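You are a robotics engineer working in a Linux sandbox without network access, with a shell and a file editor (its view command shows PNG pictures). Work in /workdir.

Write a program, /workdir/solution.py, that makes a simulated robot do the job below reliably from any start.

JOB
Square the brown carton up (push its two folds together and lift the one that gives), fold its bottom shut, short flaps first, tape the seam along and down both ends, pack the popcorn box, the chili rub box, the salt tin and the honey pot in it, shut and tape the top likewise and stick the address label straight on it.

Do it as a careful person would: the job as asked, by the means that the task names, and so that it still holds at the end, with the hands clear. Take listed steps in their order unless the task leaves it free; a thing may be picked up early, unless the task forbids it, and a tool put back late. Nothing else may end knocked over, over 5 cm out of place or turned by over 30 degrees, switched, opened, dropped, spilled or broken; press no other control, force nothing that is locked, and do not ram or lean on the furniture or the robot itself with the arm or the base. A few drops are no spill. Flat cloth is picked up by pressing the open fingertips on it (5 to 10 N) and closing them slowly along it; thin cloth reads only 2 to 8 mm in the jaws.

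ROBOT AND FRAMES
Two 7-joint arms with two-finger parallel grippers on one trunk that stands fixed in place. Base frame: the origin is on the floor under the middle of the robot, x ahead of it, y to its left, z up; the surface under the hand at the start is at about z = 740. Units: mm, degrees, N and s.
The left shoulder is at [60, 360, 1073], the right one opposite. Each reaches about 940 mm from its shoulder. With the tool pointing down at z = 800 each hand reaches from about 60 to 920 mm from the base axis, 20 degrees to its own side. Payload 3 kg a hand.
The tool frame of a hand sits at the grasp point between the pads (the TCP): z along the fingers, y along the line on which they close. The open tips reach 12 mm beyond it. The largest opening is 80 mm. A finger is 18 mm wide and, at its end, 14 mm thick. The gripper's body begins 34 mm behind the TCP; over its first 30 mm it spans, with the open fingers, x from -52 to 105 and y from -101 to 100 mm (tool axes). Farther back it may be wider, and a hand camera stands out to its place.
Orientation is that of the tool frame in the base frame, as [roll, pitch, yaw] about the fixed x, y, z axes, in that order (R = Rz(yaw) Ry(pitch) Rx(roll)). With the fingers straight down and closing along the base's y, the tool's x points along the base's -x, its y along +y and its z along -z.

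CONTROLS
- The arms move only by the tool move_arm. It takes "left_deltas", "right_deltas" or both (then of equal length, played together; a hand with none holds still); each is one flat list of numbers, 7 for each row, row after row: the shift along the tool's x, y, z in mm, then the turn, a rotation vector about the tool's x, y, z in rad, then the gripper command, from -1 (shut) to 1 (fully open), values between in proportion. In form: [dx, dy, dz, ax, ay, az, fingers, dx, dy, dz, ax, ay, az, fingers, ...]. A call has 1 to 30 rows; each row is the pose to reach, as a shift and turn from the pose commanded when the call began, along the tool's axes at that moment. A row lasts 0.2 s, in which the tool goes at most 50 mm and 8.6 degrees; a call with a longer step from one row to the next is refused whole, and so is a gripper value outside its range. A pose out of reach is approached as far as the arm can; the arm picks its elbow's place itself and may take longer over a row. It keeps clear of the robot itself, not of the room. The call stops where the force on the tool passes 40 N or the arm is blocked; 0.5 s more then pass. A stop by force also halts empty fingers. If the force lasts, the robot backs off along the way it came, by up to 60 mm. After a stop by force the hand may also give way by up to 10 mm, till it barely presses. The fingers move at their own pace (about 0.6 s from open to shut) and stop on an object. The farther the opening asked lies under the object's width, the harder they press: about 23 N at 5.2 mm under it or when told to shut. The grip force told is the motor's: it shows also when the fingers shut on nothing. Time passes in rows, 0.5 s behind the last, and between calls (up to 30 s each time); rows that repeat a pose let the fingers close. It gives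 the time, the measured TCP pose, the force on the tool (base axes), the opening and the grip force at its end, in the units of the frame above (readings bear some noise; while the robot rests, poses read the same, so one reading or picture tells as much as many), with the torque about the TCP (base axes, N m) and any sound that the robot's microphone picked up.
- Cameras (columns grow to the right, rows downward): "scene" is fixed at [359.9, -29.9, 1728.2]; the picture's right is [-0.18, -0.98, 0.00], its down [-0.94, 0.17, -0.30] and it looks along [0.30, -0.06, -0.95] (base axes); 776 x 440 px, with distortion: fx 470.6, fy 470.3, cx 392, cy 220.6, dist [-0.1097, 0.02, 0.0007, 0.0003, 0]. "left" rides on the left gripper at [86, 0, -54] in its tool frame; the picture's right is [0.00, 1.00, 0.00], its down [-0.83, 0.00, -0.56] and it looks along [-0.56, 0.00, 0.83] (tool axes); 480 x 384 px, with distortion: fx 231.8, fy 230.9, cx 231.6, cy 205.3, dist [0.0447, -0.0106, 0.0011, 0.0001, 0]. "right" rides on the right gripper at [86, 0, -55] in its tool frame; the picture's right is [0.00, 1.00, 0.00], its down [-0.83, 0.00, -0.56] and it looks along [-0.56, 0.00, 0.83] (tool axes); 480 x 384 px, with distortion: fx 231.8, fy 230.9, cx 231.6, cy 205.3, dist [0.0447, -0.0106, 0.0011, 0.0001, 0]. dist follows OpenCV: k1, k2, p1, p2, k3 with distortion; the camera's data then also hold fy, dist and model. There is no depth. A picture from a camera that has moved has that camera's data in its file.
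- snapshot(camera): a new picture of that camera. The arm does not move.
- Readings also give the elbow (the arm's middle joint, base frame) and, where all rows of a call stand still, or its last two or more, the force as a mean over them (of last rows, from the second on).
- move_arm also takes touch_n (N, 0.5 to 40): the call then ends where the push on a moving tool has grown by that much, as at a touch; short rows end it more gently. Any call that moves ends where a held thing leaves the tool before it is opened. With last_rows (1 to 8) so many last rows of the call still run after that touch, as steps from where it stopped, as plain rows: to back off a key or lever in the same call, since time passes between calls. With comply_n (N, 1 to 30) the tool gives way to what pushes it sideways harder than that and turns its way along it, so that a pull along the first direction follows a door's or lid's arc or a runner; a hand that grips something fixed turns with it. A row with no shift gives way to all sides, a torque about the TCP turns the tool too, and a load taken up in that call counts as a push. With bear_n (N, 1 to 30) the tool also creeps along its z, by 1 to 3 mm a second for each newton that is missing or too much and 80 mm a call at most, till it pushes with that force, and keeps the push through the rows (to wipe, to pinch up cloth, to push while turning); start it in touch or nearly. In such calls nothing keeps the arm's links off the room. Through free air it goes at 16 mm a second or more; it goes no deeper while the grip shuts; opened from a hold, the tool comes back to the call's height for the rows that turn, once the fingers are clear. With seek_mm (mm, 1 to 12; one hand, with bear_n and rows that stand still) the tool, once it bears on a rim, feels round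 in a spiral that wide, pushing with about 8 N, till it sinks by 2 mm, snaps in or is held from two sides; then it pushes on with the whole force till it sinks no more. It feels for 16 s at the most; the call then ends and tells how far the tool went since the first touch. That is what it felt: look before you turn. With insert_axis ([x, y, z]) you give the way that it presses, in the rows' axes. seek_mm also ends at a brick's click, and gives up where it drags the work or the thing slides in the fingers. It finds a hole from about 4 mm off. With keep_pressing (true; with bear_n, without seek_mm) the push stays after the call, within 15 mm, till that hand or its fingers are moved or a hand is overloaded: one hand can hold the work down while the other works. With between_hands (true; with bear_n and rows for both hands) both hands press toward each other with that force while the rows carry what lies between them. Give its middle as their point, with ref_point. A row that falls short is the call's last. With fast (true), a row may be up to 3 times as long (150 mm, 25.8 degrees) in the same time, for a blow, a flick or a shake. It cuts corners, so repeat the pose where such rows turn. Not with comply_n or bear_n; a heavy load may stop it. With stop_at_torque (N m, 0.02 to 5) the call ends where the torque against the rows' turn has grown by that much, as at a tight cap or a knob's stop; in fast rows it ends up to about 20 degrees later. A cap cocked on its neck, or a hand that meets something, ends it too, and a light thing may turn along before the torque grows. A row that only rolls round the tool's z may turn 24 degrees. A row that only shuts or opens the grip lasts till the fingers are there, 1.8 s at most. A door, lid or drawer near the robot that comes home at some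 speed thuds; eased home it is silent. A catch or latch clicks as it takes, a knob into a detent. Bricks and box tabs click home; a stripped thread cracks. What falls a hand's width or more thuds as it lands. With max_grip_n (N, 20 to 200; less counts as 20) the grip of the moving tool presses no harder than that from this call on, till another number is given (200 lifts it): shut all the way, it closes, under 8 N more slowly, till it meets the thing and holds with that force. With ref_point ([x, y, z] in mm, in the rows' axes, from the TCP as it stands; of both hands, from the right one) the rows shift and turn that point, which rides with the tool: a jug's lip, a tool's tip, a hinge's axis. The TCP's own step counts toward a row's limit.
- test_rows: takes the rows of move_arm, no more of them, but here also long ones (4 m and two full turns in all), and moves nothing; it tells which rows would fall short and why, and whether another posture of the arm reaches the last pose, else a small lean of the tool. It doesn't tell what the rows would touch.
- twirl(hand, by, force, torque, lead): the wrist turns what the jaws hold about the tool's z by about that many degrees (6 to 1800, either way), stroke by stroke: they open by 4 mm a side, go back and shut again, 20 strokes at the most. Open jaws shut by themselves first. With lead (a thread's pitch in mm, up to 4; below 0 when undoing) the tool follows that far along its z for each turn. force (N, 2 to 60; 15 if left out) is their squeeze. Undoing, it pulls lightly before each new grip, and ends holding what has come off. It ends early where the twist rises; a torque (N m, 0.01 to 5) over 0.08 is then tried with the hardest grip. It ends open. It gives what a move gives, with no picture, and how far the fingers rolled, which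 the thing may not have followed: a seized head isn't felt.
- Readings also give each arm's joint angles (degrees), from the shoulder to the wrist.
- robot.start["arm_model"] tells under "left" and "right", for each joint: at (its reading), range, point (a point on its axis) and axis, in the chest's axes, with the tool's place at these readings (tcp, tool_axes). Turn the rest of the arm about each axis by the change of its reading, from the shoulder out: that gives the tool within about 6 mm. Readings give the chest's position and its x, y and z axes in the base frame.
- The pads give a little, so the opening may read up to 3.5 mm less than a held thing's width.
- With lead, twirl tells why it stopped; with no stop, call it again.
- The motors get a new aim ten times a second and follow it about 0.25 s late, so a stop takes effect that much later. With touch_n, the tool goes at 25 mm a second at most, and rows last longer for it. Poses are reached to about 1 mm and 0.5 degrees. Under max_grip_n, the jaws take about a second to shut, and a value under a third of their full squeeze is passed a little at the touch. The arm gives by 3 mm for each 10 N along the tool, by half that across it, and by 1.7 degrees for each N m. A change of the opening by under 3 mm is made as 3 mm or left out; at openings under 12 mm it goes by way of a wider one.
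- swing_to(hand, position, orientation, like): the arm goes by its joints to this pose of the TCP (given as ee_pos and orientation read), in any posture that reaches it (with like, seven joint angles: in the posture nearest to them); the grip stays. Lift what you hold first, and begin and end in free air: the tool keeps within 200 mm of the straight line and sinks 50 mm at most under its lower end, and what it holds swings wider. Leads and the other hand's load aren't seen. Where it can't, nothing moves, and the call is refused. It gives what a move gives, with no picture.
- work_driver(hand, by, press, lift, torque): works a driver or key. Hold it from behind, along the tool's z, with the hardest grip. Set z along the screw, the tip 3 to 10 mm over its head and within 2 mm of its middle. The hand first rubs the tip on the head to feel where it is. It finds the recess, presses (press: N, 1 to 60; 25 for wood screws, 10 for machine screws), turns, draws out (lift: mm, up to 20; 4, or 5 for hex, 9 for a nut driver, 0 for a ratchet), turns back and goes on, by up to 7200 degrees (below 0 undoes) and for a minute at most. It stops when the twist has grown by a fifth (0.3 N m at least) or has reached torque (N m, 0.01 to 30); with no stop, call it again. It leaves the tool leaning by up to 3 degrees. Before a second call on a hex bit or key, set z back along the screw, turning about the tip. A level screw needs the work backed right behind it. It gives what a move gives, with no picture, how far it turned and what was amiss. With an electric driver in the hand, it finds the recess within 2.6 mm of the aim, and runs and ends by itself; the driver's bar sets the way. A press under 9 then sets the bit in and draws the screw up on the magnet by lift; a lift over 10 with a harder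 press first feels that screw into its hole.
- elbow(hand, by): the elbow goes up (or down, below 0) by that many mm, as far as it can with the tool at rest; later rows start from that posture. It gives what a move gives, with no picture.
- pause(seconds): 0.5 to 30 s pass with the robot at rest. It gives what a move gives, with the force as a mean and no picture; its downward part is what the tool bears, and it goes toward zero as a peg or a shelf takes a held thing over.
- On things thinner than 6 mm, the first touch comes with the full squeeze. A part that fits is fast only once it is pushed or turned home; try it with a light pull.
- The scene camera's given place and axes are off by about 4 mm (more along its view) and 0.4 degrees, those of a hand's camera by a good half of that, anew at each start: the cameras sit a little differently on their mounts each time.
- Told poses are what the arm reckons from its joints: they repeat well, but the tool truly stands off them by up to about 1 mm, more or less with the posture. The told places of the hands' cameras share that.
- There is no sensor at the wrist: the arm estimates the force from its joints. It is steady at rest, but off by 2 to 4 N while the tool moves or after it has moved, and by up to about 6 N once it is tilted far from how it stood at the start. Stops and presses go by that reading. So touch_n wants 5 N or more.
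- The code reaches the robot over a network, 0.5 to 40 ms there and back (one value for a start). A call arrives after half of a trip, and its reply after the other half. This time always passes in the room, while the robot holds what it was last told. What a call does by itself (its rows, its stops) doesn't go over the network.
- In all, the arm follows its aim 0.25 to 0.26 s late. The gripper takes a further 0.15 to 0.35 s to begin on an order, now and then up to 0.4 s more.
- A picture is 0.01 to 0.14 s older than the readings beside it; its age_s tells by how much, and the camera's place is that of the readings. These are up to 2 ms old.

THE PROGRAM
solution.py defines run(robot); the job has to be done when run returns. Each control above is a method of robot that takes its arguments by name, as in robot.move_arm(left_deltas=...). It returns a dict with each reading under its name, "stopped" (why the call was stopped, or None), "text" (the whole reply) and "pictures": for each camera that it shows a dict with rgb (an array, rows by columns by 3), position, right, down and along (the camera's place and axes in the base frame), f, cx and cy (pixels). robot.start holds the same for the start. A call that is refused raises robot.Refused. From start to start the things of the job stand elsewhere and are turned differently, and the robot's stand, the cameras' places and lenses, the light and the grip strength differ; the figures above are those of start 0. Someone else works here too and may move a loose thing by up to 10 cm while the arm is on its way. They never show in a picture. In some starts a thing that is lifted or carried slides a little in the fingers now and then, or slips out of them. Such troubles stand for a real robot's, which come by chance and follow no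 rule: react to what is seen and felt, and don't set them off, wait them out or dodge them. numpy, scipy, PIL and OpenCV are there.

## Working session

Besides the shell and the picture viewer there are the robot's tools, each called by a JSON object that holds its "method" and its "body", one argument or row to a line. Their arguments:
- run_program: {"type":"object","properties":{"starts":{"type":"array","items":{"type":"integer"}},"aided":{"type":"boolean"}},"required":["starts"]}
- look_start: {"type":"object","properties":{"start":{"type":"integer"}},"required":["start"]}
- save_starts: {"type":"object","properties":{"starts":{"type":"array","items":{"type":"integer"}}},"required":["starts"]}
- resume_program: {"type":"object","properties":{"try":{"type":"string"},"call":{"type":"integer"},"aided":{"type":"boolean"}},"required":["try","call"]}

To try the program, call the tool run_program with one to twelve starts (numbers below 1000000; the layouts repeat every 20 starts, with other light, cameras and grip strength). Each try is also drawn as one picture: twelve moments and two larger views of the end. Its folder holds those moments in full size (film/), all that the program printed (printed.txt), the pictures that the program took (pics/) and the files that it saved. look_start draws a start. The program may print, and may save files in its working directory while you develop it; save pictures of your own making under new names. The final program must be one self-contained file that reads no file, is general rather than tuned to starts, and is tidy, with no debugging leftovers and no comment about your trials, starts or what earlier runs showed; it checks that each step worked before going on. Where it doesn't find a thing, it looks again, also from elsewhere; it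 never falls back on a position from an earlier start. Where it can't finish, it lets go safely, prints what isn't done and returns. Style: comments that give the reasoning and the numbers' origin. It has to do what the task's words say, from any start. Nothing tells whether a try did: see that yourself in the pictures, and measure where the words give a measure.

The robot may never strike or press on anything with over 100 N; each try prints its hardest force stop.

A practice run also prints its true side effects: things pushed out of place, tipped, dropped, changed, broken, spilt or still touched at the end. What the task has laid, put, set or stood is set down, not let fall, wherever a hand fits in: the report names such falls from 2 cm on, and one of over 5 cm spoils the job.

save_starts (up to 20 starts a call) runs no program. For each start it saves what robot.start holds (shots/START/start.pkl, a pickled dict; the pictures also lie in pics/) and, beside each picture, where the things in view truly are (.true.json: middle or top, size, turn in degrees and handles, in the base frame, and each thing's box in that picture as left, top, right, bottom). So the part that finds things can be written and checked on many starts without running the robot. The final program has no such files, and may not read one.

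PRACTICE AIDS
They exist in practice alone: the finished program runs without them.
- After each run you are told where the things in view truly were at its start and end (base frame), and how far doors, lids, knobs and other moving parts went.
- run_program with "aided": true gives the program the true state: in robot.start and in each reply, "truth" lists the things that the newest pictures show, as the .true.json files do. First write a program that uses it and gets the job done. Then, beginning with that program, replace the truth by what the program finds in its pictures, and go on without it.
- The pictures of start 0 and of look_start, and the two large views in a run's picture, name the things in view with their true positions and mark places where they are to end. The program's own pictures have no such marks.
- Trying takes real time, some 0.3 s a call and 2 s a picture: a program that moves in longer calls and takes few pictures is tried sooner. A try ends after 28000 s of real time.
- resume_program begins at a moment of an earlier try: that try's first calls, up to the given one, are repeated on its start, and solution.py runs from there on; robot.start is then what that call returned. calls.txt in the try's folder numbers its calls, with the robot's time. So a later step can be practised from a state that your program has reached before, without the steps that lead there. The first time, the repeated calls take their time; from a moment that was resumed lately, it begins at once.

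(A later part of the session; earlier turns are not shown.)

```bash
cd /workdir && cat src/b_see.py
```

```text
# ---------------------------------------------------------------------------- shapes
Thing = namedtuple("Thing", "xy yaw")
Sleeve = namedtuple("Sleeve", "fold yaw ring")
Good = namedtuple("Good", "width depth height form colour")
Lying = namedtuple("Lying", "xy yaw floor good")
GOODS = {"popcorn box": Good(72, 50, 38, "box", "yellow"), "chili rub box": Good(72, 46, 32, "box", "red"),
         "salt tin": Good(53, 53, 40, "can", "purple"), "honey pot": Good(49, 49, 46, "can", "yellow")}
BOARD, FEEDER = 752.0, 815.0
CARD = 3.5


class Box(namedtuple("Box", "centre heading skew short_flaps long_flaps bottom_up")):
    @property
    def rim(self):
        return 922.5 if self.bottom_up else 847.5

    def holds(self, xy):
        return (abs(point(xy - self.centre, 0) @ turned(Z, self.heading))[:2] < (125, 90)).all()


class Shape(namedtuple("Shape", "points runs swell panels paint")):
    """An outline in short pieces (middle, run, and half the sheet's thickness), the panels that
    may hide it (corner and two sides), and points that bear the thing's colour."""

    def join(self, *others):
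        return Shape(*map(np.concatenate, zip(self, *others)))

    def painted(self, points):
        return self._replace(paint=np.array(points, float))

    def moved(self, axes, origin):
        panels = self.panels @ axes.T
        panels[:, 0] += origin
        return Shape(self.points @ axes.T + origin, self.runs @ axes.T, self.swell @ axes.T, panels,
                     self.paint @ axes.T + origin)


def grid(xs, ys, zs):
    return np.array(list(product(xs, ys, zs)), float)


def sheets(panels, thickness=0.01, pieces=10):
    panels = np.array(panels, float)
    corner, a, b = panels[:, 0], panels[:, 1], panels[:, 2]
    starts, edges = np.stack([corner, corner + a, corner + a + b, corner + b], 1), np.stack([a, b, -a, -b], 1)
    points = starts[:, :, None] + edges[:, :, None] * ((np.arange(pieces) + 0.5) / pieces)[:, None]
    normal = np.cross(a, b)
    swell = normal * thickness / 2 / np.linalg.norm(normal, axis=1, keepdims=True)
    return Shape(points.reshape(-1, 3), np.repeat(edges.reshape(-1, 3), pieces, 0) / pieces,
                 np.repeat(swell, 4 * pieces, 0), panels, np.zeros((0, 3)))


def line(corners, pieces=1):
    corners = np.array(corners, float)
    runs = np.diff(corners, axis=0) / pieces
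    points = (corners[:-1, None] + runs[:, None] * (np.arange(pieces) + 0.5)[:, None]).reshape(-1, 3)
    return Shape(points, np.repeat(runs, pieces, 0), 0 * points, np.zeros((0, 3, 3)), np.zeros((0, 3)))


def circle(radius, step=10):
    return np.array([level(angle) for angle in range(0, 361, step)]) * radius


def sleeve_shape(ring):
    """Origin at the lower fold, x along the wall that lies on the table."""
    short, long = 150 * (X * cs(ring) + Z * sn(ring)), 220 * X
    panels, corner = [], point((0, 0), TABLE + 3.5)
    for side, end in ((short, 126), (long, 129.5), (-short, 126), (-long, 129.5)):
        along = unit(side)
        middle = corner + np.cross(along, Y) * CARD / 2
        panels.append((middle - 53 * Y, side, 106 * Y))
        panels += [(middle + 2 * along + 53 * y, side - 4 * along, (end - 53) * y) for y in (Y, -Y)]
        corner = corner + side
    return sheets(panels, CARD)


def box_shape(rim, skew, left, right, far, near):
    """Origin under the middle, x along the long walls. A flap's angle is 0 upright, 90 shut."""
    short, long = 150 * level(90 + skew), 220 * X
    panels, corner = [], point(-(short + long) / 2, TABLE)
    for side, angle, hinge in ((long, right, rim), (short, far, rim - CARD), (-long, left, rim), (-short, near, rim - CARD)):
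        along = unit(side)
        inward = np.cross(Z, along)
        middle = corner - inward * CARD / 2
        panels.append((middle, side, Z * (hinge - TABLE)))
        panels.append((point(middle, hinge) + 2 * along, side - 4 * along, 76 * (Z * cs(angle) + inward * sn(angle))))
        corner = corner + side
    return sheets(panels, CARD)


def gun_shape():
    """Origin at the place to grip, x toward the roll."""
    hub = np.array([74.5, 29.0, 795.0])
    handle = sheets([((-113, -10.3, 783), 128 * X, 20.6 * Y)]).painted(grid((-95, -50, -5), (-7, 0, 7), [783]))
    return handle.join(line(hub + circle(37)).painted(hub + circle(26, 40)), line(hub + circle(54)))


def good_shape(good, floor):
    """y along its width, where the jaws are to close."""
    half = np.array([good.depth, good.width, good.height]) / 2
    middle = Z * (floor + half[2])
    if good.form == "can":
        lid = middle + Z * half[2]
        return line(lid + circle(half[0])).painted(lid + circle(0.8 * half[0], 30))
    a, b, up = np.diag(2 * half)
    if good.form == "roll":
        arc = circle(half[0])[:19, [0, 2, 1]]
        ends = [line(middle + side * b / 2 + arc) for side in (1, -1)]
        return sheets([(middle - (a + b) / 2, a, b)]).join(*ends).painted(middle + grid((-0.8, 0, 0.8), (-0.8, 0, 0.8), [0]) * half)
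    foot = middle - half
    walls = sheets([(foot, a, up), (foot + b, a, up), (foot, b, up), (foot + a, b, up)], pieces=4)
    return sheets([(foot + up, a, b)]).join(walls).painted(middle + grid((-1, 1), (-1, -0.4, 0.4, 1), (-1, 1)) * (half - 3))


def tipped(good):
    """The good lying on its side."""
    if good.form == "box":
        return good._replace(depth=good.height, height=good.depth)
    return good._replace(width=good.height, height=good.width, form="roll")


def label_shape(height):
    return sheets([((-57, -38, height), 114 * X, 76 * Y)]).painted(grid((-48, 0, 48), (-32, 0, 32), [height]))


def pads_shape():
    """The black pads of the open fingers as the hand's own camera sees them, in the tool frame."""
    left, right = (line([(7.4, y * 40.5, 10.6), (7.4, y * 50.5, 10.6), (7.4, y * 50.5, -4.7)], 5).join(
        line([(7.4, y * 49.5, -4.7), (-10.2, y * 49.5, -4.7), (-10.2, y * 41, -4.7)], 5)) for y in (1, -1))
    return left.join(right)


# ---------------------------------------------------------------------------- seeing
TONES = np.array([[1 / 3, 1 / 3, 1 / 3], [3.6, -5, 1.4], [1, 0, -1]], np.float32)
DIRECTIONS = 12
COLOURS = {"red": (4, 13, 0.52), "yellow": (42, 19, 0.66), "purple": (290, 55, 0.25), "orange": (30, 12, 0.62)}


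class View:
    """A picture without its distortion, and how clear an edge of each direction is at each pixel."""

    def __init__(self, picture):
        camera = np.array([[picture["f"], 0, picture["cx"]], [0, picture["fy"], picture["cy"]], [0, 0, 1]])
        self.size = np.array(picture["rgb"].shape[1::-1])
        maps = cv2.initUndistortRectifyMap(camera, np.array(picture["dist"], float), None, camera, self.size, cv2.CV_32FC1)
        self.rgb = cv2.remap(np.asarray(picture["rgb"], np.float32), *maps, cv2.INTER_LINEAR, borderMode=cv2.BORDER_REPLICATE)
        self.eye = np.array(picture["position"], float)
        self.lens = camera @ np.array([picture[axis] for axis in ("right", "down", "along")])
        tones = cv2.GaussianBlur(np.log(self.rgb + 16) @ TONES.T, (0, 0), 0.8)
        slope_x, slope_y = (cv2.Sobel(tones, -1, *order) / 8 for order in ((1, 0), (0, 1)))
        column, row = np.meshgrid(np.arange(-5, 6), np.arange(-5, 6))
        edges = []
        for angle in np.arange(DIRECTIONS) * 180 / DIRECTIONS:
            c, s = float(cs(angle)), float(sn(angle))
            stroke = np.exp(-((column * c + row * s) / 4.5) ** 2 - ((row * c - column * s) / 0.6) ** 2)
            step = cv2.filter2D(slope_y * c - slope_x * s, -1, stroke / stroke.sum())
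            step = np.sqrt(np.einsum("ijk,ijk->ij", step, step))
            step = step / (step + 0.06)
            edges.append(step - cv2.blur(step, (13, 13)))
        self.edges = np.array(edges)
        self.edges[:, (0, -1)] = self.edges[:, :, (0, -1)] = 0
        self.wide_edges = np.array([cv2.dilate(edge, np.ones((3, 3))) for edge in self.edges])
        hue, saturation, value = cv2.split(cv2.cvtColor(cv2.GaussianBlur(self.rgb, (0, 0), 1.2) / 255, cv2.COLOR_RGB2HSV))
        self.masks = {colour: (abs((hue - middle + 180) % 360 - 180) < spread) & (saturation > least) & (value > 0.1)
                      for colour, (middle, spread, least) in COLOURS.items()}
        self.masks["white"] = (saturation < 0.25) & (value > 0.45)

    def in_frame(self, origin, axes):
        """The same view, taking points of another frame."""
        view = copy(self)
        view.eye, view.lens = (self.eye - origin) @ axes, self.lens @ axes
        return view

    def pixels(self, points):
        ray = (points - self.eye) @ self.lens.T
        return ray[..., :2] / np.maximum(ray[..., 2:], 1)

    def index(self, pixels):
        column, row = np.moveaxis(np.clip(np.rint(pixels), 0, self.size - 1).astype(int), -1, 0)
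        return row, column

    def shows(self, colour, points):
        return self.masks[colour][self.index(self.pixels(points))]

    def outline(self, shape):
        """The pieces in sight: their numbers, their offset to the sheet's contour, their run in pixels."""
        normal = np.cross(shape.panels[:, 1], shape.panels[:, 2])
        normal /= np.linalg.norm(normal, axis=1, keepdims=True)
        to_panel = np.linalg.inv(np.stack([shape.panels[:, 1], shape.panels[:, 2], normal], 1))
        local = (np.vstack([shape.points, self.eye]) - shape.panels[:, :1]) @ to_panel
        there, eye = local[:, :-1], local[:, -1:]
        behind = there[..., 2] * np.sign(eye[..., 2]) < -CARD
        through = there + (eye - there) * (abs(there[..., 2:]) / (abs(there[..., 2:]) + abs(eye[..., 2:]) + 1e-9))
        seen = np.flatnonzero(~(behind & (abs(through[..., :2] - 0.5) < 0.51).all(-1)).any(0))
        points, runs, swell = shape.points[seen], shape.runs[seen], shape.swell[seen]
        sight = points - self.eye
        side = -np.sign(np.sum(sight * swell, 1) * np.sum(sight * np.cross(runs, swell), 1))
        return seen, swell * side[:, None], self.pixels(points + runs / 2) - self.pixels(points - runs / 2)


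def direction(runs):
    return np.rint(np.arctan2(runs[:, 1], runs[:, 0]) / np.pi * DIRECTIONS).astype(int) % DIRECTIONS


class Fit:
    """Lays shape(values) on the edges of some views. The first two values are x and y."""

    def __init__(self, views, shape, colour=None):
        self.views, self.shape, self.colour = views, shape, colour

    def paint(self, shape, shifts=np.zeros((1, 1, 3))):
        return np.mean([view.shows(self.colour, shape.paint + shifts).mean(1) for view in self.views], axis=0)

    def score(self, values, shifts=np.zeros((1, 1, 3))):
        shape, total, length = self.shape(values), np.zeros(len(shifts)), 0
        paint = self.paint(shape, shifts) if self.colour else total.copy()
        hopeful = paint >= paint.max() / 2
        for view in self.views:
            seen, swell, runs = view.outline(shape)
            lengths = np.linalg.norm(runs, axis=1)
            row, column = view.index(view.pixels(shape.points[seen] + swell + shifts[hopeful]))
            total[hopeful] += (view.wide_edges[direction(runs), row, column] - 0.07) @ lengths
            length += lengths.sum()
        return np.where(hopeful, total + 0.3 * paint * length, -np.inf)

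    def search(self, values, number, choices, reach=0, step=1):
        """The best of the choices for one of the values, each tried on a grid of places."""
        offsets = np.arange(-reach, reach + step / 2, step)
        shifts = np.stack(np.meshgrid(offsets, offsets, [0]), -1).reshape(-1, 1, 3)
        tries = np.tile(values, (len(choices), 1))
        tries[:, number] = choices
        scores = np.array([self.score(each, shifts) for each in tries])
        best, shift = np.unravel_index(scores.argmax(), scores.shape)
        tries[best, :2] += shifts[shift, 0, :2]
        return tries[best]

    def place(self, values, reach, step, turn, turn_step):
        return self.search(values, 2, values[2] + np.arange(-turn, turn + 1, turn_step), reach, step)

    def refine(self, values, reaches=(4, 3, 2, 2)):
        """Gauss-Newton steps toward the nearest clear edges. Returns the values and the share of
        the outline that lies on one."""
        for reach in reaches:
            shape, nudged = self.shape(values), [self.shape(values + d) for d in np.eye(len(values)) * 0.5]
            offsets = np.arange(-reach, reach + 0.1, 0.25)
            normal, gain, found, whole = 0.02 * np.eye(len(values)), 0, 0, 1e-9
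            for view in self.views:
                seen, swell, runs = view.outline(shape)
                lengths = np.linalg.norm(runs, axis=1) + 1e-9
                across = runs[:, ::-1] * (-1, 1) / lengths[:, None]
                pixels = view.pixels(shape.points[seen] + swell)
                column, row = np.moveaxis(pixels[:, None] + offsets[:, None] * across[:, None], -1, 0)
                clear = map_coordinates(view.edges, (direction(runs)[:, None] + 0 * row, row, column), order=1)
                gap = offsets[(clear - 0.04 * (offsets / reach) ** 2).argmax(1)]
                on_edge = (clear.max(1) > 0.08) & (abs(gap) < reach)
                weight = lengths * on_edge * np.minimum(clear.max(1), 0.25) / (1 + (2 * gap / reach) ** 2)
                slopes = np.array([2 * np.sum((view.pixels(each.points[seen] + swell) - pixels) * across, 1) for each in nudged])
                normal += (slopes * weight) @ slopes.T
                gain += (slopes * weight) @ gap
                found += lengths @ on_edge
                whole += lengths @ ((pixels > 0) & (pixels < view.size)).all(1)
            values = values + np.linalg.solve(normal, gain)
        return values, found / whole


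def lying(model):
    """shape(values) for a model on the table: x, y, yaw, and then the model's own values."""
    return lambda values: model(*values[3:]).moved(turned(Z, values[2]), point(values, 0))


class Sight:
    """Finds the things of the job in the hand cameras' pictures, or gives None."""

    def __init__(self, robot, arms):
        self.robot, self.arms = robot, arms
        self.mount_error = {}

    def picture(self, hand):
        return self.robot.snapshot(camera=hand)["pictures"][hand]

    def view(self, hand):
        view, (tcp, axes) = View(self.picture(hand)), self.arms.pose(hand)
        if hand not in self.mount_error and self.arms.width(hand) > 79:
            fit = Fit([view.in_frame(tcp, axes)], lambda shift: pads_shape().moved(np.eye(3), shift))
            shift, support = fit.refine(fit.place(np.zeros(3), 8, 1, 8, 1))
            if support > 0.9:
                self.mount_error[hand] = shift
        view.eye -= axes @ self.mount_error.get(hand, np.zeros(3))
        return view

    def carton(self, fit, guess, turn, rings, flaps=()):
        """The better of a search near the guess and one far round it; the angles are tried in turn."""
        near, far = fit.place(guess, 16, 4, 9, 3), fit.place(guess, 120, 6, turn, 4)
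        fits = []
        for values in [near] + [far] * bool(abs(far - near).max() > 8):
            for reach, step in ((16, 4), (4, 2)):
                values = fit.place(fit.search(values, 3, rings, reach, step), reach, step, step * 2, step / 2)
                for number, angles in enumerate(flaps, 4):
                    values = fit.search(values, number, angles)
            fits.append(fit.refine(values))
        values, self.support = max(fits, key=lambda each: fit.score(each[0])[0])
        return values if self.support > 0.55 else None

    def sleeve(self, views, expected):
        guess = np.array([*expected.fold, expected.yaw, expected.ring], float)
        values = self.carton(Fit(views, lying(sleeve_shape)), guess, 36, range(2, 120, 3))
        return None if values is None else Sleeve(values[:2], *values[2:])

    def box(self, views, expected):
        """Flaps that lie under others, or under tape, are taken to be shut."""
        free = 0 if min(expected.long_flaps) > 80 else 2 if min(expected.long_flaps) > 30 else 4
        shut = (90,) * (4 - free)
        flaps = (*expected.long_flaps, *expected.short_flaps)[:free]
        guess = np.array([*expected.centre, expected.heading, expected.skew, *flaps], float)
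        long, short = range(-90, 91, 5), range(-20, 111, 5)
        values = self.carton(Fit(views, lying(lambda *angles: box_shape(expected.rim, *angles, *shut))), guess,
                             20, range(-36, 37, 3), (long, long, short, short)[:free])
        if values is None:
            return None
        flaps = (*values[4:], *shut)
        return Box(values[:2], values[2], values[3], flaps[2:], flaps[:2], expected.bottom_up)

    def thing(self, views, shape, colour, expected, reach, turn):
        """The best place for a coloured shape, and its merit: 1 if all edges and all the colour are there."""
        fit = Fit(views, lying(lambda: shape), colour)
        values = fit.place(np.array([*expected.xy, expected.yaw], float), reach, 4, turn, 5)
        values, self.support = fit.refine(fit.place(values, 4, 1, min(turn, 4), 1), (3, 2, 2))
        self.paint = fit.paint(fit.shape(values))[0]
        return Thing(values[:2], values[2] if turn else expected.yaw), 0.7 * self.support + 0.3 * self.paint

    def gun(self, views, expected):
        for reach, turn in ((140, 30), (260, 180)):
            gun, merit = self.thing(views, gun_shape(), "red", expected, reach, turn)
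            if merit > 0.78:
                return gun
        return None

    def gun_sag(self):
        """By how many degrees the gun's head has sunk about the line on which the jaws close."""
        view = self.view("right").in_frame(*self.arms.pose("right"))

        def clearness(sag, shift):
            axes = turned(Y, sag)
            half = 12.9 / np.sqrt(1 - (17.5 / (view.eye @ axes[:, 2])) ** 2)
            edges = (view.pixels(grid(np.linspace(45, 90 - 2.2 * sag, 30), [shift + y], [0]) @ axes.T) for y in (half, -half))
            return sum(view.edges[(direction(edge[-1:] - edge[:1]), *view.index(edge))].mean() for edge in edges)

        return max(product(np.arange(-3, 19, 0.25), np.arange(-1.5, 1.6, 0.25)), key=lambda each: clearness(*each))[0]

    def good(self, views, name, expected, reach):
        """On the board or the table, upright or on its side: the more usual way wins a tie."""
        found = []
        for doubt, good, floor in ((0, GOODS[name], BOARD), (0.03, GOODS[name], TABLE),
                                   (0.05, tipped(GOODS[name]), BOARD), (0.08, tipped(GOODS[name]), TABLE)):
            thing, merit = self.thing(views, good_shape(good, floor), good.colour, expected, reach, 0 if good.form == "can" else 90)
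            found.append((merit - doubt, Lying(*thing, floor, good)))
        self.merit, best = max(found, key=lambda each: each[0])
        return best if self.merit > 0.72 else None

    def still_there(self, views, expected):
        shape = good_shape(expected.good, expected.floor)
        here, elsewhere = (self.thing(views, shape, expected.good.colour, expected, reach, 0)[1] for reach in (0, 60))
        return here > max(0.6, elsewhere - 0.07)

    def label(self, views, expected, height):
        label, merit = self.thing(views, label_shape(height), "white", expected, 140, 35)
        return label if merit > 0.78 else None
```

```bash
cd /workdir && sed -n 1,330p src/c_job.py
```

```text
# ---------------------------------------------------------------------------- the job
SQUARING = Sleeve(np.array([560.0, -203.0]), -60.0, 2.0)
LEFT_SHOULDER = np.array([60.0, 360.0])
STAND_AT, PACK_AT, TAPE_AT = np.array([595.0, -215.0]), np.array([600.0, -240.0]), np.array([602.0, -215.0])
FOLD_HEADING, TAPE_HEADING = 55.0, 10.0
FLIP_AT = np.array([620.0, -340.0])
GUN_REST = Thing(np.array([585.0, -712.0]), 0.0)
ROLLER = (-180.5, -32.5, 0)
GUN_LYING, GUN_CARRIED = 769, 815
GUN_HIGH = {"right": (np.array([520.0, -560.0, 1100.0]), DOWN)}
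RIGHT_ASIDE = {"right": (np.array([600.0, -560.0, 1050.0]), leaning(-Y, 0))}
REST = {"right": (RIGHT_ASIDE["right"], (-21, 6, 0, 114, 0, 60, -110)),
        "left": ((np.array([540.0, 50.0, 1100.0]), leaning(Y, 0)), (-20, 10, 0, 115, 0, 55, -105))}
Packing = namedtuple("Packing", "grip_offset grip_depth pick_lean place_lean across floor")
PACKING = {"popcorn box": Packing(-4, 8, 12, 22, 38, 747), "chili rub box": Packing(11, 7, 18, 21, 7, 747),
           "salt tin": Packing(0, 12, 15, 20, 42, 785), "honey pot": Packing(0, 12, 12, 12, -8, 779)}


def reaching(heading, lean):
    """Fingers down and, by `lean`, toward the heading; the camera on that side."""
    return leaning(level(heading), -lean)


def seek(look):
    """Calls look(offset) for one viewpoint after the other till it finds the thing."""
    for offset in ((0, 0), (-40, -70), (50, 60), (80, -100), (-50, 110)):
        found = look(np.array(offset, float))
        if found:
            return found
    return None


class Job:
    def __init__(self, robot):
        self.arms = Arms(robot)
        self.sight = Sight(robot, self.arms)
        self.sleeve = Sleeve(np.array([660.0, -90.0]), -97.0, 2.0)
        self.gun = Thing(np.array([620.0, -570.0]), 0.0)
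        self.box = self.gun_home = self.views = None
        self.gun_held = self.tape_cut = self.label_carried = False
        self.good_held = self.good_lost_at = None
        self.can_yaws = cycle((0, -75, -35))

    # ------------------------------------------------------------------ looking
    def watch(self, target):
        to_shoulder = point(LEFT_SHOULDER, target[2]) - target - 135 * Y
        target = target + unit(to_shoulder) * max(0, np.linalg.norm(to_shoulder) - 775)
        with suppress(OutOfReach):
            self.arms.go({hand: (target + 135 * side + 290 * Z, leaning(side, 12)) for hand, side in sides(Y)},
                         jaws={"left": 80, "right": 80})
        for hand, wanted in (("left", 42), ("right", -40)):
            joints = self.arms.joints(hand)
            if abs(joints[0] - wanted) > 15:
                self.arms.swing(hand, self.arms.aim[hand], joints + (wanted - joints[0]) * np.array([1, 0, -1, 0, 0, 0, 0]))
        self.views = [self.sight.view(hand) for hand in HANDS]
        return self.views

    def see_sleeve(self, **change):
        expected = self.sleeve._replace(**change)
        middle = Z * (TABLE + 75 * sn(expected.ring)) + level(expected.yaw) * (110 + 75 * cs(expected.ring))
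        sleeve = seek(lambda by: self.sight.sleeve(self.watch(point(expected.fold + by, 0) + middle),
                                                   expected._replace(fold=expected.fold + by)))
        check(sleeve, "the carton is not to be seen")
        self.sleeve = sleeve
        return sleeve

    def see_box(self, **change):
        expected = self.box._replace(**change)
        box = seek(lambda by: self.sight.box(self.watch(point(expected.centre + by, expected.rim + 10)),
                                             expected._replace(centre=expected.centre + by)))
        check(box, "the carton is not to be seen")
        self.box = box
        return box

    def see_thing(self, hand, viewpoint, find, expected):
        def look(by):
            with suppress(OutOfReach):
                self.arms.go({hand: (viewpoint[0] + point(by, 0), viewpoint[1])}, jaws={hand: 80})
            self.views = [self.sight.view(hand)]
            return find(self.views, expected._replace(xy=expected.xy + by))

        return seek(look)

    # ------------------------------------------------------------------ the tape gun
    @staticmethod
    def at_gun(place, z):
        return {"right": (point(place.xy, z), leaning(-level(place.yaw), 0))}

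    def see_gun(self):
        gun = self.see_thing("right", (point(self.gun.xy, 1000), DOWN), self.sight.gun, self.gun)
        check(gun, "the tape gun is not to be seen")
        self.gun = gun._replace(yaw=(gun.yaw + 180) % 360 - 180)
        return self.gun

    def take_gun(self):
        arms = self.arms
        arms.go(self.at_gun(self.gun, 1000), self.at_gun(self.gun, 870), jaws={"right": 60})
        gun = self.sight.gun([self.sight.view("right")], self.gun)
        check(gun and np.linalg.norm(gun.xy - self.gun.xy) < 25, "the tape gun is no longer under the hand")
        arms.go(self.at_gun(gun, 820), step=15)
        check(not arms.go(self.at_gun(gun, GUN_LYING), step=5, touch_n=8), "the fingers have met something at the tape gun")
        check(17 < arms.grip("right", 0) < 26, "the tape gun's handle is not in the jaws")
        self.gun, self.gun_held = gun, True
        arms.go(self.at_gun(gun, GUN_CARRIED), step=20)

    def lay_gun(self, place):
        arms = self.arms
        height = min(1000, arms.aim["right"][0][2])
        arms.go(self.at_gun(place, height), self.at_gun(place, 785), step=25)
        arms.go(self.at_gun(place, GUN_LYING), step=5)
        arms.grip("right", 60)
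        self.gun, self.gun_held = place, False
        arms.shift(right=140 * Z)

    def move_gun(self, place):
        """Sees to it that the gun lies there."""
        for _ in range(3):
            gun = self.see_gun()
            self.gun_home = self.gun_home or gun
            if np.linalg.norm(gun.xy - place.xy) < 15 and abs(gun.yaw - place.yaw) < 8:
                return
            self.take_gun()
            self.arms.go(self.at_gun(place._replace(yaw=gun.yaw), GUN_CARRIED), step=25)
            self.lay_gun(place)
        raise Trouble("the tape gun does not stay where it is laid")

    # ------------------------------------------------------------------ squaring up
    def drag_sleeve(self):
        arms, sleeve = self.arms, self.sleeve
        middle = point(sleeve.fold, TABLE) + 180 * level(sleeve.yaw)
        goal = point(SQUARING.fold, TABLE) + 180 * level(SQUARING.yaw)

        def both(k, up):
            u = level(sleeve.yaw + (SQUARING.yaw - sleeve.yaw) * k)
            centre = middle + (goal - middle) * k
            near = np.cross(u, Z)
            return {"left": placed(INNER_EDGE, centre - 110 * u + 35 * near + Z * (9.5 + up), leaning(level(-45), -12)),
                    "right": placed(OUTER_EDGE, centre + 150 * u + Z * (12.5 + up), leaning(level(-110), 5))}

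        arms.go(both(0, 60), jaws={"left": 0, "right": 0})
        up = arms.feel(lambda up: both(0, up), (10, -1, -2.5, -4, -5.5, -7),
                       lambda: (arms.force("left") + arms.force("right"))[2] / 2, 7)
        check(up is not None, "the flat carton is not under the fingers")
        arms.go(*[both(k / 6, up) for k in range(1, 7)], step=12, turn=3)
        arms.go(both(1, 120))

    def pop_sleeve(self):
        arms, sleeve = self.arms, self.sleeve
        u, fold = level(sleeve.yaw), point(sleeve.fold, TABLE)

        def both(ring, squeeze, up=0, up_left=0):
            far = fold + u * (221 + 150 * cs(ring) - squeeze) + Z * (2 + 150 * (sn(ring) - sn(2)) + up)
            return {"left": placed(INNER_EDGE, fold + u * (squeeze - 1) + Z * (1.5 + up_left), leaning(-u, 0)),
                    "right": placed(OUTER_EDGE, far, leaning(-u, 0))}

        arms.go(both(2, -15, 120, 120), jaws={"left": 50, "right": 50})
        arms.go(both(2, -15), step=20)
        squeeze = arms.feel(lambda s: both(2, s), (-6, *range(4, 28, 2)),
                            lambda: (arms.force("right") - arms.force("left")) @ u / 2, 25)
        check(squeeze is not None, "the folds give no resistance")
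        arms.go(*[both(ring, squeeze * k, -3) for ring, k in
                  ((5, 1), (10, 0.93), (20, 0.6), (30, 0.33), (40, 0.2), (47, 0.13))], rows=3)
        arms.go(both(30, 0), both(15, -4), both(10, -20), both(10, -20, 100, 100), rows=2)

    def overbend_sleeve(self):
        arms, sleeve = self.arms, self.sleeve
        u, fold = level(sleeve.yaw), point(sleeve.fold, TABLE)

        def stop(ring, inward, up=0):
            inward += min(0, 70 * cs(ring) / sn(ring) - 26.5)
            return {"left": placed(INNER_EDGE, fold + u * (inward - 1) + Z * (6.2 + up), leaning(-u, 15))}

        def cradle(ring, outward, up=0):
            axes = frame(-u * sn(12) - Z * cs(12), np.cross(u, Z))
            drop = 80 * sn(12)
            along = 221 + 150 * cs(ring) + outward + np.clip(-drop * cs(ring) / sn(ring), 0, 10)
            return {"right": placed((0, -40, 12), fold + u * along + Z * (7 + 150 * sn(ring) - drop + up), axes)}

        first = max(12, sleeve.ring - 3)
        arms.go({**stop(first, -12, 100), **cradle(first, 15, 100)}, jaws={"left": 50, "right": 80})
        arms.go({**stop(first, -12), **cradle(first, 15)}, step=15)
        arms.go(*[{**stop(ring, 2), **cradle(ring, -2, 1)} for ring in np.linspace(first, 92, 22)])
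        arms.go(cradle(92, -2, -8), step=2)
        arms.go(stop(92, -10, 15), step=8)
        arms.go(stop(92, -20, 80), stop(92, -60, 140), stop(92, -200, 250))
        arms.go(*[cradle(ring, -2, -8) for ring in np.linspace(92, 130, 14)])
        arms.wait(4)
        arms.go(*[cradle(ring, 0, up) for ring, up in ((125, -6), (115, -6), (105, -4), (95, 0), (85, 6), (75, 15))], rows=2)
        arms.go(cradle(75, 30, 100))

    def stand_sleeve(self):
        arms, sleeve = self.arms, self.sleeve
        u, away = level(sleeve.yaw), level(sleeve.yaw + 90)
        wall = u * cs(sleeve.ring) + Z * sn(sleeve.ring)
        centre = point(sleeve.fold, TABLE + 2) + 110 * u + 75 * wall
        pinch = centre + 110 * u - 109 * away
        axes = frame(away * sn(65) - wall * cs(65), -away - wall)
        arms.go({"left": (np.array([520.0, 100.0, 1120.0]), leaning(Y, 0)),
                 "right": (pinch - 70 * axes[:, 2] + 200 * Z, axes)}, jaws={"right": 40})
        arms.go({"right": (pinch - 70 * axes[:, 2] + 40 * Z, axes)}, {"right": (pinch - 45 * axes[:, 2], axes)})
        arms.go({"right": (pinch, axes)}, step=12)
        check(1 < arms.grip("right", 0) < 7, "the flap is not in the jaws")

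        def carried(tilt, yaw, xy):
            turn = turned(Z, yaw) @ turned(-u, tilt)
            height = (75 * sn(sleeve.ring) + 3) * cs(tilt) + 129 * sn(tilt) + 1
            return {"right": (point(xy, TABLE + height) + turn @ (pinch - centre), turn @ axes)}

        upright = np.array([620.0, -280.0])
        arms.go(*[carried(90 * k, 0, centre[:2] + (upright - centre[:2]) * k) for k in np.linspace(0, 1, 16)[1:]])
        start, upright_axes = arms.aim["right"]
        yaw = FOLD_HEADING - 180 - sleeve.yaw

        def towed(k):
            at = point(upright + (STAND_AT - upright) * k, start[2]) + 111.5 * level(sleeve.yaw + yaw * k)
            return {"right": (at, turned(Z, (yaw + 78 - sleeve.ring) * k) @ upright_axes)}

        arms.go(*[towed(k) for k in np.linspace(0, 1, 13)[1:]])
        arms.grip("right", 40)
        arms.shift(right=-60 * arms.aim["right"][1][:, 2] + 40 * Z)
        self.box = Box(STAND_AT, FOLD_HEADING, -12.0, (0, 0), (0, 0), True)

    # ------------------------------------------------------------------ flaps
    def fold_short_flaps(self):
        arms, box = self.arms, self.box
        centre, across = point(box.centre, box.rim - 4), level(box.heading + 90)

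        def both(inward, up, lean):
            station = {}
            for hand, end in sides(level(box.heading)):
                axes = frame(-end * sn(lean) - Z * cs(lean), across)
                finger = (0, -40 * np.sign(axes[:, 1] @ end), 12)
                station[hand] = placed(finger, centre + end * (109 - inward) + Z * up, axes)
            return station

        arms.go(both(-30, 130, 20), jaws={"left": 80, "right": 80})
        arms.go(both(-30, 40, 20), step=20)
        arms.go(*[both(*at) for at in ((5, 38, 20), (25, 28, 20), (32, 12, 18), (32, 0, 15), (26, -26, 8), (17, -36, 6))], rows=3)
        arms.wait(12)
        arms.go(both(26, -26, 8), both(32, 0, 15), both(32, 45, 20), both(10, 130, 20), rows=2)

    def push_long_flaps(self, angle, lean, outward=0, up=0):
        box, station = self.box, {}
        for (hand, side), flap in zip(sides(level(box.heading + 90)), box.long_flaps):
            at = max(angle, min(flap, 0))
            edge = point(box.centre, box.rim) + side * (78.5 - 76 * sn(at) + outward) + Z * (76 * cs(at) + up)
            station[hand] = placed((-9, 0, -6), edge, leaning(side, lean))
        return station

    def press_long_flaps(self, inward, up):
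        box = self.box
        return {hand: placed(INNER_EDGE, point(box.centre, box.rim + up) + side * (77 - inward), leaning(side, 40))
                for hand, side in sides(level(box.heading + 90))}

    def raise_long_flaps(self):
        arms, push, press = self.arms, self.push_long_flaps, self.press_long_flaps
        arms.go(push(-90, 20, 18, 80), jaws={"left": 80, "right": 80})
        arms.go(push(-90, 20, 18), step=15)
        arms.go(push(-70, 20), push(-55, 22), push(-40, 26), push(-20, 32), press(10, 55), press(32, 45), rows=3)
        arms.wait(3)
        arms.go(press(-30, 60), press(-50, 130), rows=2)

    def fold_long_flaps(self):
        arms, push, press = self.arms, self.push_long_flaps, self.press_long_flaps
        arms.go(push(-90, 32, 20, 70), jaws={"left": 80, "right": 80})
        arms.go(push(-90, 32, 20), step=15)
        arms.go(*[press(*at) for at in ((10, 55), (28, 47), (42, 35), (50, 24), (52, 17), (52, 9))], rows=3)
        arms.wait(8)
        arms.go(press(30, 40), press(-30, 60), press(-40, 130), rows=2)

    def splay_long_flaps(self):
        arms, box = self.arms, self.box
        centre = point(box.centre, box.rim)

        def both(angle, up=0):
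            station = {}
            for hand, side in sides(level(box.heading + 90)):
                axes = leaning(side, 20)
                inner = -side * cs(angle) + Z * sn(angle)
                on_flap = centre + 77 * side + 55 * (side * sn(angle) + Z * cs(angle))
                station[hand] = placed(TIP, on_flap + inner * (1.5 + 9 * abs(inner @ axes[:, 0])) + Z * up, axes)
            return station

        arms.go(both(0, 90), jaws={"left": 80, "right": 80})
        arms.go(both(-22, 50), both(-22), rows=4)
        arms.go(*[both(angle) for angle in (*range(0, 124, 15), 124)], rows=2)
        arms.wait(8)
        arms.go(both(110), both(90), both(60, 10), both(60, 110), rows=2)

    # ------------------------------------------------------------------ moving the carton
    def flip_box(self):
        arms, box = self.arms, self.box

        def both(xy, heading, up, half, lean, roll=0):
            across = level(heading + 90)
            turn, edge = turned(across, roll), np.sign(90.001 - lean)
            return {hand: placed((-9 * edge, 0, 12), point(xy, 869 + up) + side * half + turn @ Z * (9 * edge - 25),
                                 turn @ leaning(side, lean)) for hand, side in sides(across)}

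        across = level(box.heading + 90)
        here = (box.centre + across[:2] * min(0, (FLIP_AT - box.centre) @ across[:2] + 20), box.heading)
        arms.go(both(box.centre, box.heading, 130, 110, 40), jaws={"left": 80, "right": 80})
        arms.go(both(box.centre, box.heading, 35, 95, 40), both(box.centre, box.heading, 35, 80, 40), step=30)
        arms.go(both(*here, 35, 80, 40), step=15)
        arms.go(both(*here, 25, 92, 45), both(*here, 0, 92, 75))
        half = arms.feel(lambda half: both(*here, 0, half, 75), (85, 77, 75, 73, 71, 69, 67),
                         lambda: (arms.force("left") - arms.force("right")) @ across / 2, 13)
        check(half is not None, "the carton is not between the hands")
        arms.go(*[both(here[0] + (FLIP_AT - here[0]) * k, box.heading * (1 - k), 90 * min(1, 2 * k), half,
                       75 + 15 * max(0, 2 * k - 1)) for k in np.linspace(0, 1, 11)[1:]])
        arms.go(*[both(FLIP_AT, 0, 90, half, 90, roll) for roll in np.linspace(0, 180, 27)[1:]])
        self.box, self.tape_cut = Box(FLIP_AT, 0.0, 0.0, (0, 0), (0, 0), False), False
        arms.go(*[both(FLIP_AT, 0, 90 - 70 * k, half, 90 + 15 * k, 180) for k in np.linspace(0, 1, 6)[1:]])
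        arms.go(both(FLIP_AT, 0, -66, half, 105, 180), step=18)
        arms.go(both(FLIP_AT, 0, -76, half, 105, 180), step=3)
        arms.go(both(FLIP_AT, 0, -76, 100, 105, 180), step=4)
        arms.go(both(FLIP_AT, 0, 10, 135, 105, 180))
        arms.go({hand: (point(FLIP_AT, 1040) + 230 * side, leaning(-X, 0)) for hand, side in sides(Y)})

    def pull_box(self, goal, heading):
        arms, box = self.arms, self.box

        def hand(k, up=0):
            now = box.heading + (heading - box.heading) * k
            centre = point(box.centre + (goal - box.centre) * k, box.rim + 60 + up)
            return {"right": (centre - 77 * level(now + 90), leaning(-level(now), 0))}

        arms.go({"left": (arms.aim["left"][0] + 120 * Y, arms.aim["left"][1]), **hand(0, 90)}, jaws={"right": 80})
```

```bash
cd /workdir && sed -n 331,660p src/c_job.py
```

```text
        arms.go(hand(0), step=20)
        check(1 < arms.grip("right", 0) < 7, "the flap is not in the jaws")
        arms.go(*[hand(k / 12) for k in range(1, 13)])
        arms.grip("right", 60)
        arms.go(hand(1, 90))

    # ------------------------------------------------------------------ taping
    def tape_seam(self, gun_to):
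        arms, box = self.arms, self.box
        top, run, left = point(box.centre, box.rim + 2), -level(box.heading), level(box.heading + 90)

        def hold_both(along, up):
            return {"left": placed(OUTER_EDGE, top + run * along + Z * up, frame(-Z * cs(20) - run * sn(20), run))}

        def hold_side(up, outward=0):
            return {"left": placed(OUTER_EDGE, top + left * (60 + outward) + run * outward + Z * up, leaning(left, 30))}

        roller, sag = np.array(ROLLER, float), 0

        def gun(along, up, tilt, aside=0):
            where, axes = placed(roller, top + run * along - left * aside + Z * up, frame(left, Z * cs(tilt) + run * sn(tilt)))
            return {"right": (where, axes @ turned(Y, -sag))}

        def carried(where, tail, pitch):
            return {"right": placed(ROLLER, np.array(where, float), reaching(tail, pitch))}

        def weight():
            return arms.force("left")[2]

        arms.go(hold_both(85, 130))
        arms.go(hold_both(85, 56), step=20)
        arms.feel(lambda up: hold_both(85, up), (50, -11, -13, -15, -17), weight, 20)
        self.take_gun()
        arms.go(carried((720, -700, GUN_CARRIED), 150, 0), carried((600, -560, 800), 120, 50),
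                carried((560, -420, 810), 100, 90))
        sag = self.sight.gun_sag()
        arms.go(gun(-146, -55, 6, 125), gun(-143, -55, -4), step=35)
        self.mark("free")
        wall = arms.feel(lambda along: gun(along, -55, -10), (-135, -120, -118, -116, -114, -112),
                         lambda: -arms.force("right") @ run, 5.5)
        check(wall is not None, "the tape gun's roller does not meet the carton")
        arms.sounds.clear()
        arms.go(*[gun(wall + along, up, tilt) for along, up, tilt in (
            (0, -45, -10), (0, -30, -10), (0, -15, -10), (0, -5, -10), (-3, 5, -10), (-1, 14, -10), (7, 20, -5))], rows=3)
        check("rip" in arms.sounds, "the tape has not stuck to the carton's end")
        press = arms.feel(lambda up: gun(-104, up, 0), (22, 18, 15, 12, 9, 7, 5, 3), lambda: arms.force("right")[2], 7) or 3
        roller[0] -= max(0, press - 9)
        press = min(press, 9)
        self.mark("top")
        arms.go(gun(8, press, 0), step=6)
        self.mark("mid")
        arms.go(hold_both(85, 20), step=6)
        arms.go(hold_both(150, 100), hold_side(80, 60), hold_side(25))
        arms.feel(hold_side, (15, -9, -11, -13, -15), weight, 16)
        arms.go(*[gun(along, press + up, tilt) for along, up, tilt in (
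            (40, 0, 5), (60, 0, 10), (80, 2, 10), (100, 3, 10), (112, 4, 15), (122, 4, 15))],
            gun(132, 6, 30), gun(134, -5, 55), gun(128, -10, 62), rows=3)
        self.mark("round")
        arms.go(gun(118, -10, 62), gun(118, -62, 62), step=4)
        self.mark("down")
        for along, up, tilt in ((119, -62, 50), (120, -62, 42), (121, -62, 36), (123, -62, 30), (123, -67, 30)):
            arms.go(gun(along, up, tilt), step=4, turn=3)
            self.mark(tilt)
            if "snap" in arms.sounds:
                break
        arms.go(gun(140, up, tilt), gun(180, -40, 30), step=5)
        check("snap" in arms.sounds, "the tape is not cut")
        self.tape_cut = True
        arms.go(gun(170, 90, 10))
        arms.go({"right": (np.array([520.0, -450.0, 1150.0]), frame(left, Z)), **hold_side(120)})
        arms.go(GUN_HIGH)
        self.mark("cut")
        self.lay_gun(gun_to)

    def mark(self, tag):
        pass

    # ------------------------------------------------------------------ packing
    def see_good(self, name):
        viewpoint = np.array([705.0, 5.0, 990.0]), reaching(0, 15)
        return self.see_thing("left", viewpoint, lambda views, expected: self.sight.good(views, name, expected, 200),
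                              Thing(np.array([755.0, 60.0]), 0.0))

    def take_good(self, name, far):
        arms, how, can_yaw = self.arms, PACKING[name], next(self.can_yaws)

        def at(lying, up):
            yaw = can_yaw if lying.good.form == "can" else (lying.yaw + 155) % 180 - 155
            offset = min(how.grip_offset, lying.good.depth / 2 - 12)
            lean = max(how.pick_lean, (np.linalg.norm(lying.xy - LEFT_SHOULDER) - 785) / 4.2)
            return {"left": (point(lying.xy, lying.floor + lying.good.height - how.grip_depth + up) + offset * level(yaw),
                             reaching(yaw, lean))}

        arms.go(at(far, 170), at(far, 75))
        lying = self.sight.good(self.views + [self.sight.view("left")], name, far, 24)
        check(lying, f"the {name} is no longer under the hand")
        arms.go(at(lying, 36), step=12)
        arms.go(at(lying, 0), step=5, touch_n=8)
        check(arms.pose("left")[0][2] < at(lying, 7)["left"][0][2], f"the fingers have met something at the {name}")
        check(self.sight.still_there([self.sight.view("left")], lying), f"the {name} is not between the fingers")
        check(abs(arms.grip("left", 0) - lying.good.width + 1) < 4, f"the {name} is not in the jaws")
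        self.good_held, self.can_yaws = at(lying, 0), cycle((0, -75, -35))
        arms.shift(left=(990 - arms.aim["left"][0][2]) * Z)
        return lying.good

    def stow_good(self, name, good):
        arms, box, how = self.arms, self.box, PACKING[name]

        def in_box(underside, nudge=0):
            across = level(box.heading - 90) * (how.across + nudge)
            return {"left": (point(box.centre, underside + good.height - how.grip_depth) + across,
                             reaching(box.heading - 90, how.place_lean))}

        arms.go(in_box(955))
        self.mark(name)
        for nudge in (0, -4):
            arms.go(in_box(box.rim + 22, nudge), step=15)
            if not arms.go(in_box(how.floor + 18, nudge), step=5, touch_n=8):
                check(arms.go(in_box(TABLE, nudge), step=2, touch_n=6), f"the {name} finds no rest in the carton")
                break
        self.mark("touched")
        check(arms.pose("left")[0][2] + how.grip_depth < box.rim + 2, f"the {name} stands out of the carton")
        arms.grip("left", min(80, good.width + 16))
        self.good_held = None
        arms.go(in_box(955, nudge), step=20)
        self.mark("packed")

    def return_good(self):
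        arms, (where, axes) = self.arms, self.good_held["left"]
        arms.shift(left=max(0, 990 - arms.aim["left"][0][2]) * Z)
        arms.go({"left": (point(where, 990), axes)}, {"left": (where + 20 * Z, axes)}, step=30)
        arms.go({"left": (where - 4 * Z, axes)}, step=2, touch_n=6)

    # ------------------------------------------------------------------ the label
    def carry_label(self):
        arms, box = self.arms, self.box
        arms.go(RIGHT_ASIDE)
        label = self.see_thing("left", (np.array([540.0, 110.0, 1010.0]), leaning(Y, 0)),
                               lambda views, expected: self.sight.label(views, expected, FEEDER), Thing(np.array([530.0, 50.0]), 0.0))
        check(label, "the label is not to be seen")
        slant = turned(Y, -max(0, -8 - label.yaw))

        def hand(origin, heading, along, up, tilt):
            ahead = level(heading)
            axes = frame(ahead * cs(tilt) - Z * sn(tilt), level(heading + 90))
            return {"left": placed(TIP, origin + ahead * along + Z * up, axes @ slant.T)}

        end = point(label.xy, FEEDER) - 57 * level(label.yaw)
        arms.grip("left", 32)
        arms.swing("left", hand(end, label.yaw, -20, 140, 28)["left"], [50, 23, 0, 142, -125, 50, 75])
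        arms.go(hand(end, label.yaw, -30, 50, 28))
        self.mark("label near")
        arms.go(hand(end, label.yaw, -22, 18, 28), step=15)
        arms.go(hand(end, label.yaw, 13, 7, 28), step=6)
        arms.grip("left", 0)
        self.mark("pinched")
        arms.go(*[hand(end, label.yaw, along, up, 28) for along, up in ((15, 15), (20, 35), (26, 60), (28, 90), (28, 150))], rows=4)
        spot = point(box.centre, box.rim + 2) + 36 * level(box.heading + 90)
        arms.go(hand(spot, box.heading, -14, 130, 28))
        self.mark("label over")
        arms.go(*[hand(spot, box.heading, *at) for at in ((-14, 78, 28), (-14, 68, 28), (-26, 54, 32), (-34, 40, 38),
                                                          (-39, 30, 42), (-39, 22, 45))], step=4)
        arms.grip("left", 16)
        self.label_carried = True
        arms.go(*[hand(spot, box.heading, along, up, 45) for along, up in ((-48, 25), (-58, 32), (-70, 42))], step=3)
        arms.go(hand(spot, box.heading, -90, 70, 45), hand(spot, box.heading, -90, 180, 45))
        arms.swing("left", *REST["left"])

    def see_label(self):
        box = self.see_box()
        return self.sight.label(self.views, Thing(box.centre, box.heading), box.rim + 2)

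    def press_label(self, label):
        arms, top = self.arms, point(label.xy, self.box.rim + 2)

        def dab(across, up):
            return {"left": placed(TIP, top + level(label.yaw + 90) * across + Z * up, leaning(level(label.yaw + 90), 0))}

        arms.go({**dab(0, 60), **RIGHT_ASIDE}, jaws={"left": 60})
        arms.go(dab(0, 12), step=20)
        up = arms.feel(lambda up: dab(0, up), (10, -3, -5, -7), lambda: arms.force("left")[2], 7) or -7
        for across in (22, -22):
            arms.go(dab(0, 10), dab(across, 10), dab(across, up), dab(across, up), dab(across, 10), step=6)
        arms.go(dab(0, 120))

    # ------------------------------------------------------------------ the steps, each with its check
    def place_sleeve(self):
        for _ in range(4):
            sleeve = self.see_sleeve()
            if np.linalg.norm(sleeve.fold - SQUARING.fold) < 12 and abs(sleeve.yaw - SQUARING.yaw) < 3.5:
                return
            self.drag_sleeve()
            self.sleeve = SQUARING
        raise Trouble("the flat carton does not follow the fingers")

    def square_up(self):
        if self.sleeve.ring < 8:
            self.place_sleeve()
            self.pop_sleeve()
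            check(self.see_sleeve(ring=16).ring >= 8, "the carton has not opened")
        if self.sleeve.ring < 62:
            self.overbend_sleeve()
            check(self.see_sleeve(ring=80).ring >= 62, "the carton has sprung back")

    def stand_up(self):
        self.stand_sleeve()
        self.see_box()

    def bring(self, goal, heading):
        for _ in range(3):
            if np.linalg.norm(self.box.centre - goal) < 12 and abs(self.box.heading - heading) < 4:
                return
            self.pull_box(goal, heading)
            self.see_box(centre=goal, heading=heading)
        raise Trouble("the carton does not follow the hand")

    def shut_short_flaps(self):
        self.fold_short_flaps()
        check(min(self.see_box(skew=0, short_flaps=(90, 90)).short_flaps) > 83, "the short flaps stand up again")

    def shut_long_flaps(self):
        if min(self.box.long_flaps) < -30:
            self.raise_long_flaps()
            check(min(self.see_box(long_flaps=(0, 0)).long_flaps) > -30, "the long flaps hang out again")
        if max(self.box.long_flaps) < 25:
            self.bring(TAPE_AT, TAPE_HEADING)
        self.fold_long_flaps()
        check(min(self.see_box(long_flaps=(48, 48)).long_flaps) > 35, "the long flaps stand up again")

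    def tape(self):
        if not self.tape_cut:
            self.move_gun(GUN_REST)
            self.tape_seam(GUN_REST if self.box.bottom_up else self.gun_home)
        box = self.see_box(long_flaps=(90, 90))
        seam = point(box.centre, box.rim + 2) + np.outer(np.arange(-100, 101, 10), level(box.heading))
        self.tape_cut = np.any([view.shows("orange", seam) for view in self.views], axis=0).mean() > 0.8
        check(self.tape_cut, "there is no tape along the seam")

    def turn_over(self):
        if self.box.bottom_up:
            self.flip_box()
        self.see_box()

    def open_wide(self):
        if min(self.box.long_flaps) > -25:
            self.bring(PACK_AT, FOLD_HEADING)
        self.splay_long_flaps()
        check(max(self.see_box(long_flaps=(-70, -70)).long_flaps) < -55, "the long flaps stand up again")

    def pack(self, name):
        self.arms.go(RIGHT_ASIDE)
        lying, lost_at = self.see_good(name), self.good_lost_at
        if lost_at is None or not self.box.holds(lying.xy if lying else lost_at):
            check(lying, f"the {name} is not to be seen")
            self.stow_good(name, self.take_good(name, lying))
        self.good_lost_at = None

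    def label(self):
        if not self.label_carried:
            self.carry_label()
        label = self.see_label()
        self.label_carried = bool(label)
        check(label, "the label is not on the carton")
        self.press_label(label)
        label = self.see_label()
        check(label and abs(label.yaw - self.box.heading) < 8, "the label does not lie straight")

    # ------------------------------------------------------------------ all of it
    def let_go(self):
        """Sets down what is held, frees both hands and brings them to rest high over the table."""
        arms = self.arms
        arms.settle()
        with suppress(Trouble):
            if self.gun_held and arms.width("right") > 15:
                arms.shift(right=max(0, 1100 - arms.aim["right"][0][2]) * Z)
                arms.go(GUN_HIGH)
                self.lay_gun(GUN_REST)
            if self.good_held and arms.width("left") > 30 and "left the tool" not in arms.now["text"]:
                self.return_good()
                self.good_held = None
        if self.gun_held:
            self.gun = Thing(np.minimum(arms.aim["right"][0][:2], (640, -400)), 0.0)
        if self.good_held:
            self.good_lost_at = arms.aim["left"][0][:2]
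        self.gun_held, self.good_held = False, None
        with suppress(Trouble):
            arms.go(dict(arms.aim), rows=4, jaws={hand: min(80, arms.width(hand) + 20) for hand in HANDS})
        for hand in HANDS:
            with suppress(Trouble):
                fingers = arms.aim[hand][1][:, 2]
                arms.shift(**{hand: 30 * Z if fingers[2] < -0.9 else 10 * Z - 40 * fingers})
        for hand in HANDS:
            with suppress(Trouble):
                arms.shift(**{hand: max(0, 1080 - arms.aim[hand][0][2]) * Z})
        for hand, (pose, like) in REST.items():
            with suppress(Trouble):
                arms.swing(hand, pose, like)

    def steps(self):
        shut = [("fold the short flaps", self.shut_short_flaps), ("fold the long flaps", self.shut_long_flaps), ("tape the seam", self.tape)]
        return [("lay the tape gun aside", partial(self.move_gun, GUN_REST)), ("square the carton up", self.square_up), ("stand it bottom up", self.stand_up),
                *[(name + " of the bottom", step) for name, step in shut], ("turn the carton over", self.turn_over),
                ("open its top wide", self.open_wide), *[("pack the " + name, partial(self.pack, name)) for name in PACKING],
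                ("look at the packed carton", self.see_box), *[(name + " of the top", step) for name, step in shut],
                ("put the tape gun back", lambda: self.move_gun(self.gun_home)), ("stick the label on", self.label)]

    def insist(self, name, step):
        """Gives a step four tries, with a fresh look at the carton before each new one."""
        for failures in range(4):
            try:
                if failures:
                    self.see_box() if self.box else self.see_sleeve()
                step()
                return True
            except Trouble as trouble:
                print(f"Trouble as I {name}: {trouble}")
                self.let_go()
        return False

    def run(self, first=0):
        steps = self.steps()
        for number, (name, step) in list(enumerate(steps))[first:]:
            if not self.insist(name, step):
                print("Not done:", "; ".join(name for name, _ in steps[number:]))
                return
        print("The carton is packed, taped and labelled.")


def run(robot):
    Job(robot).run()
```

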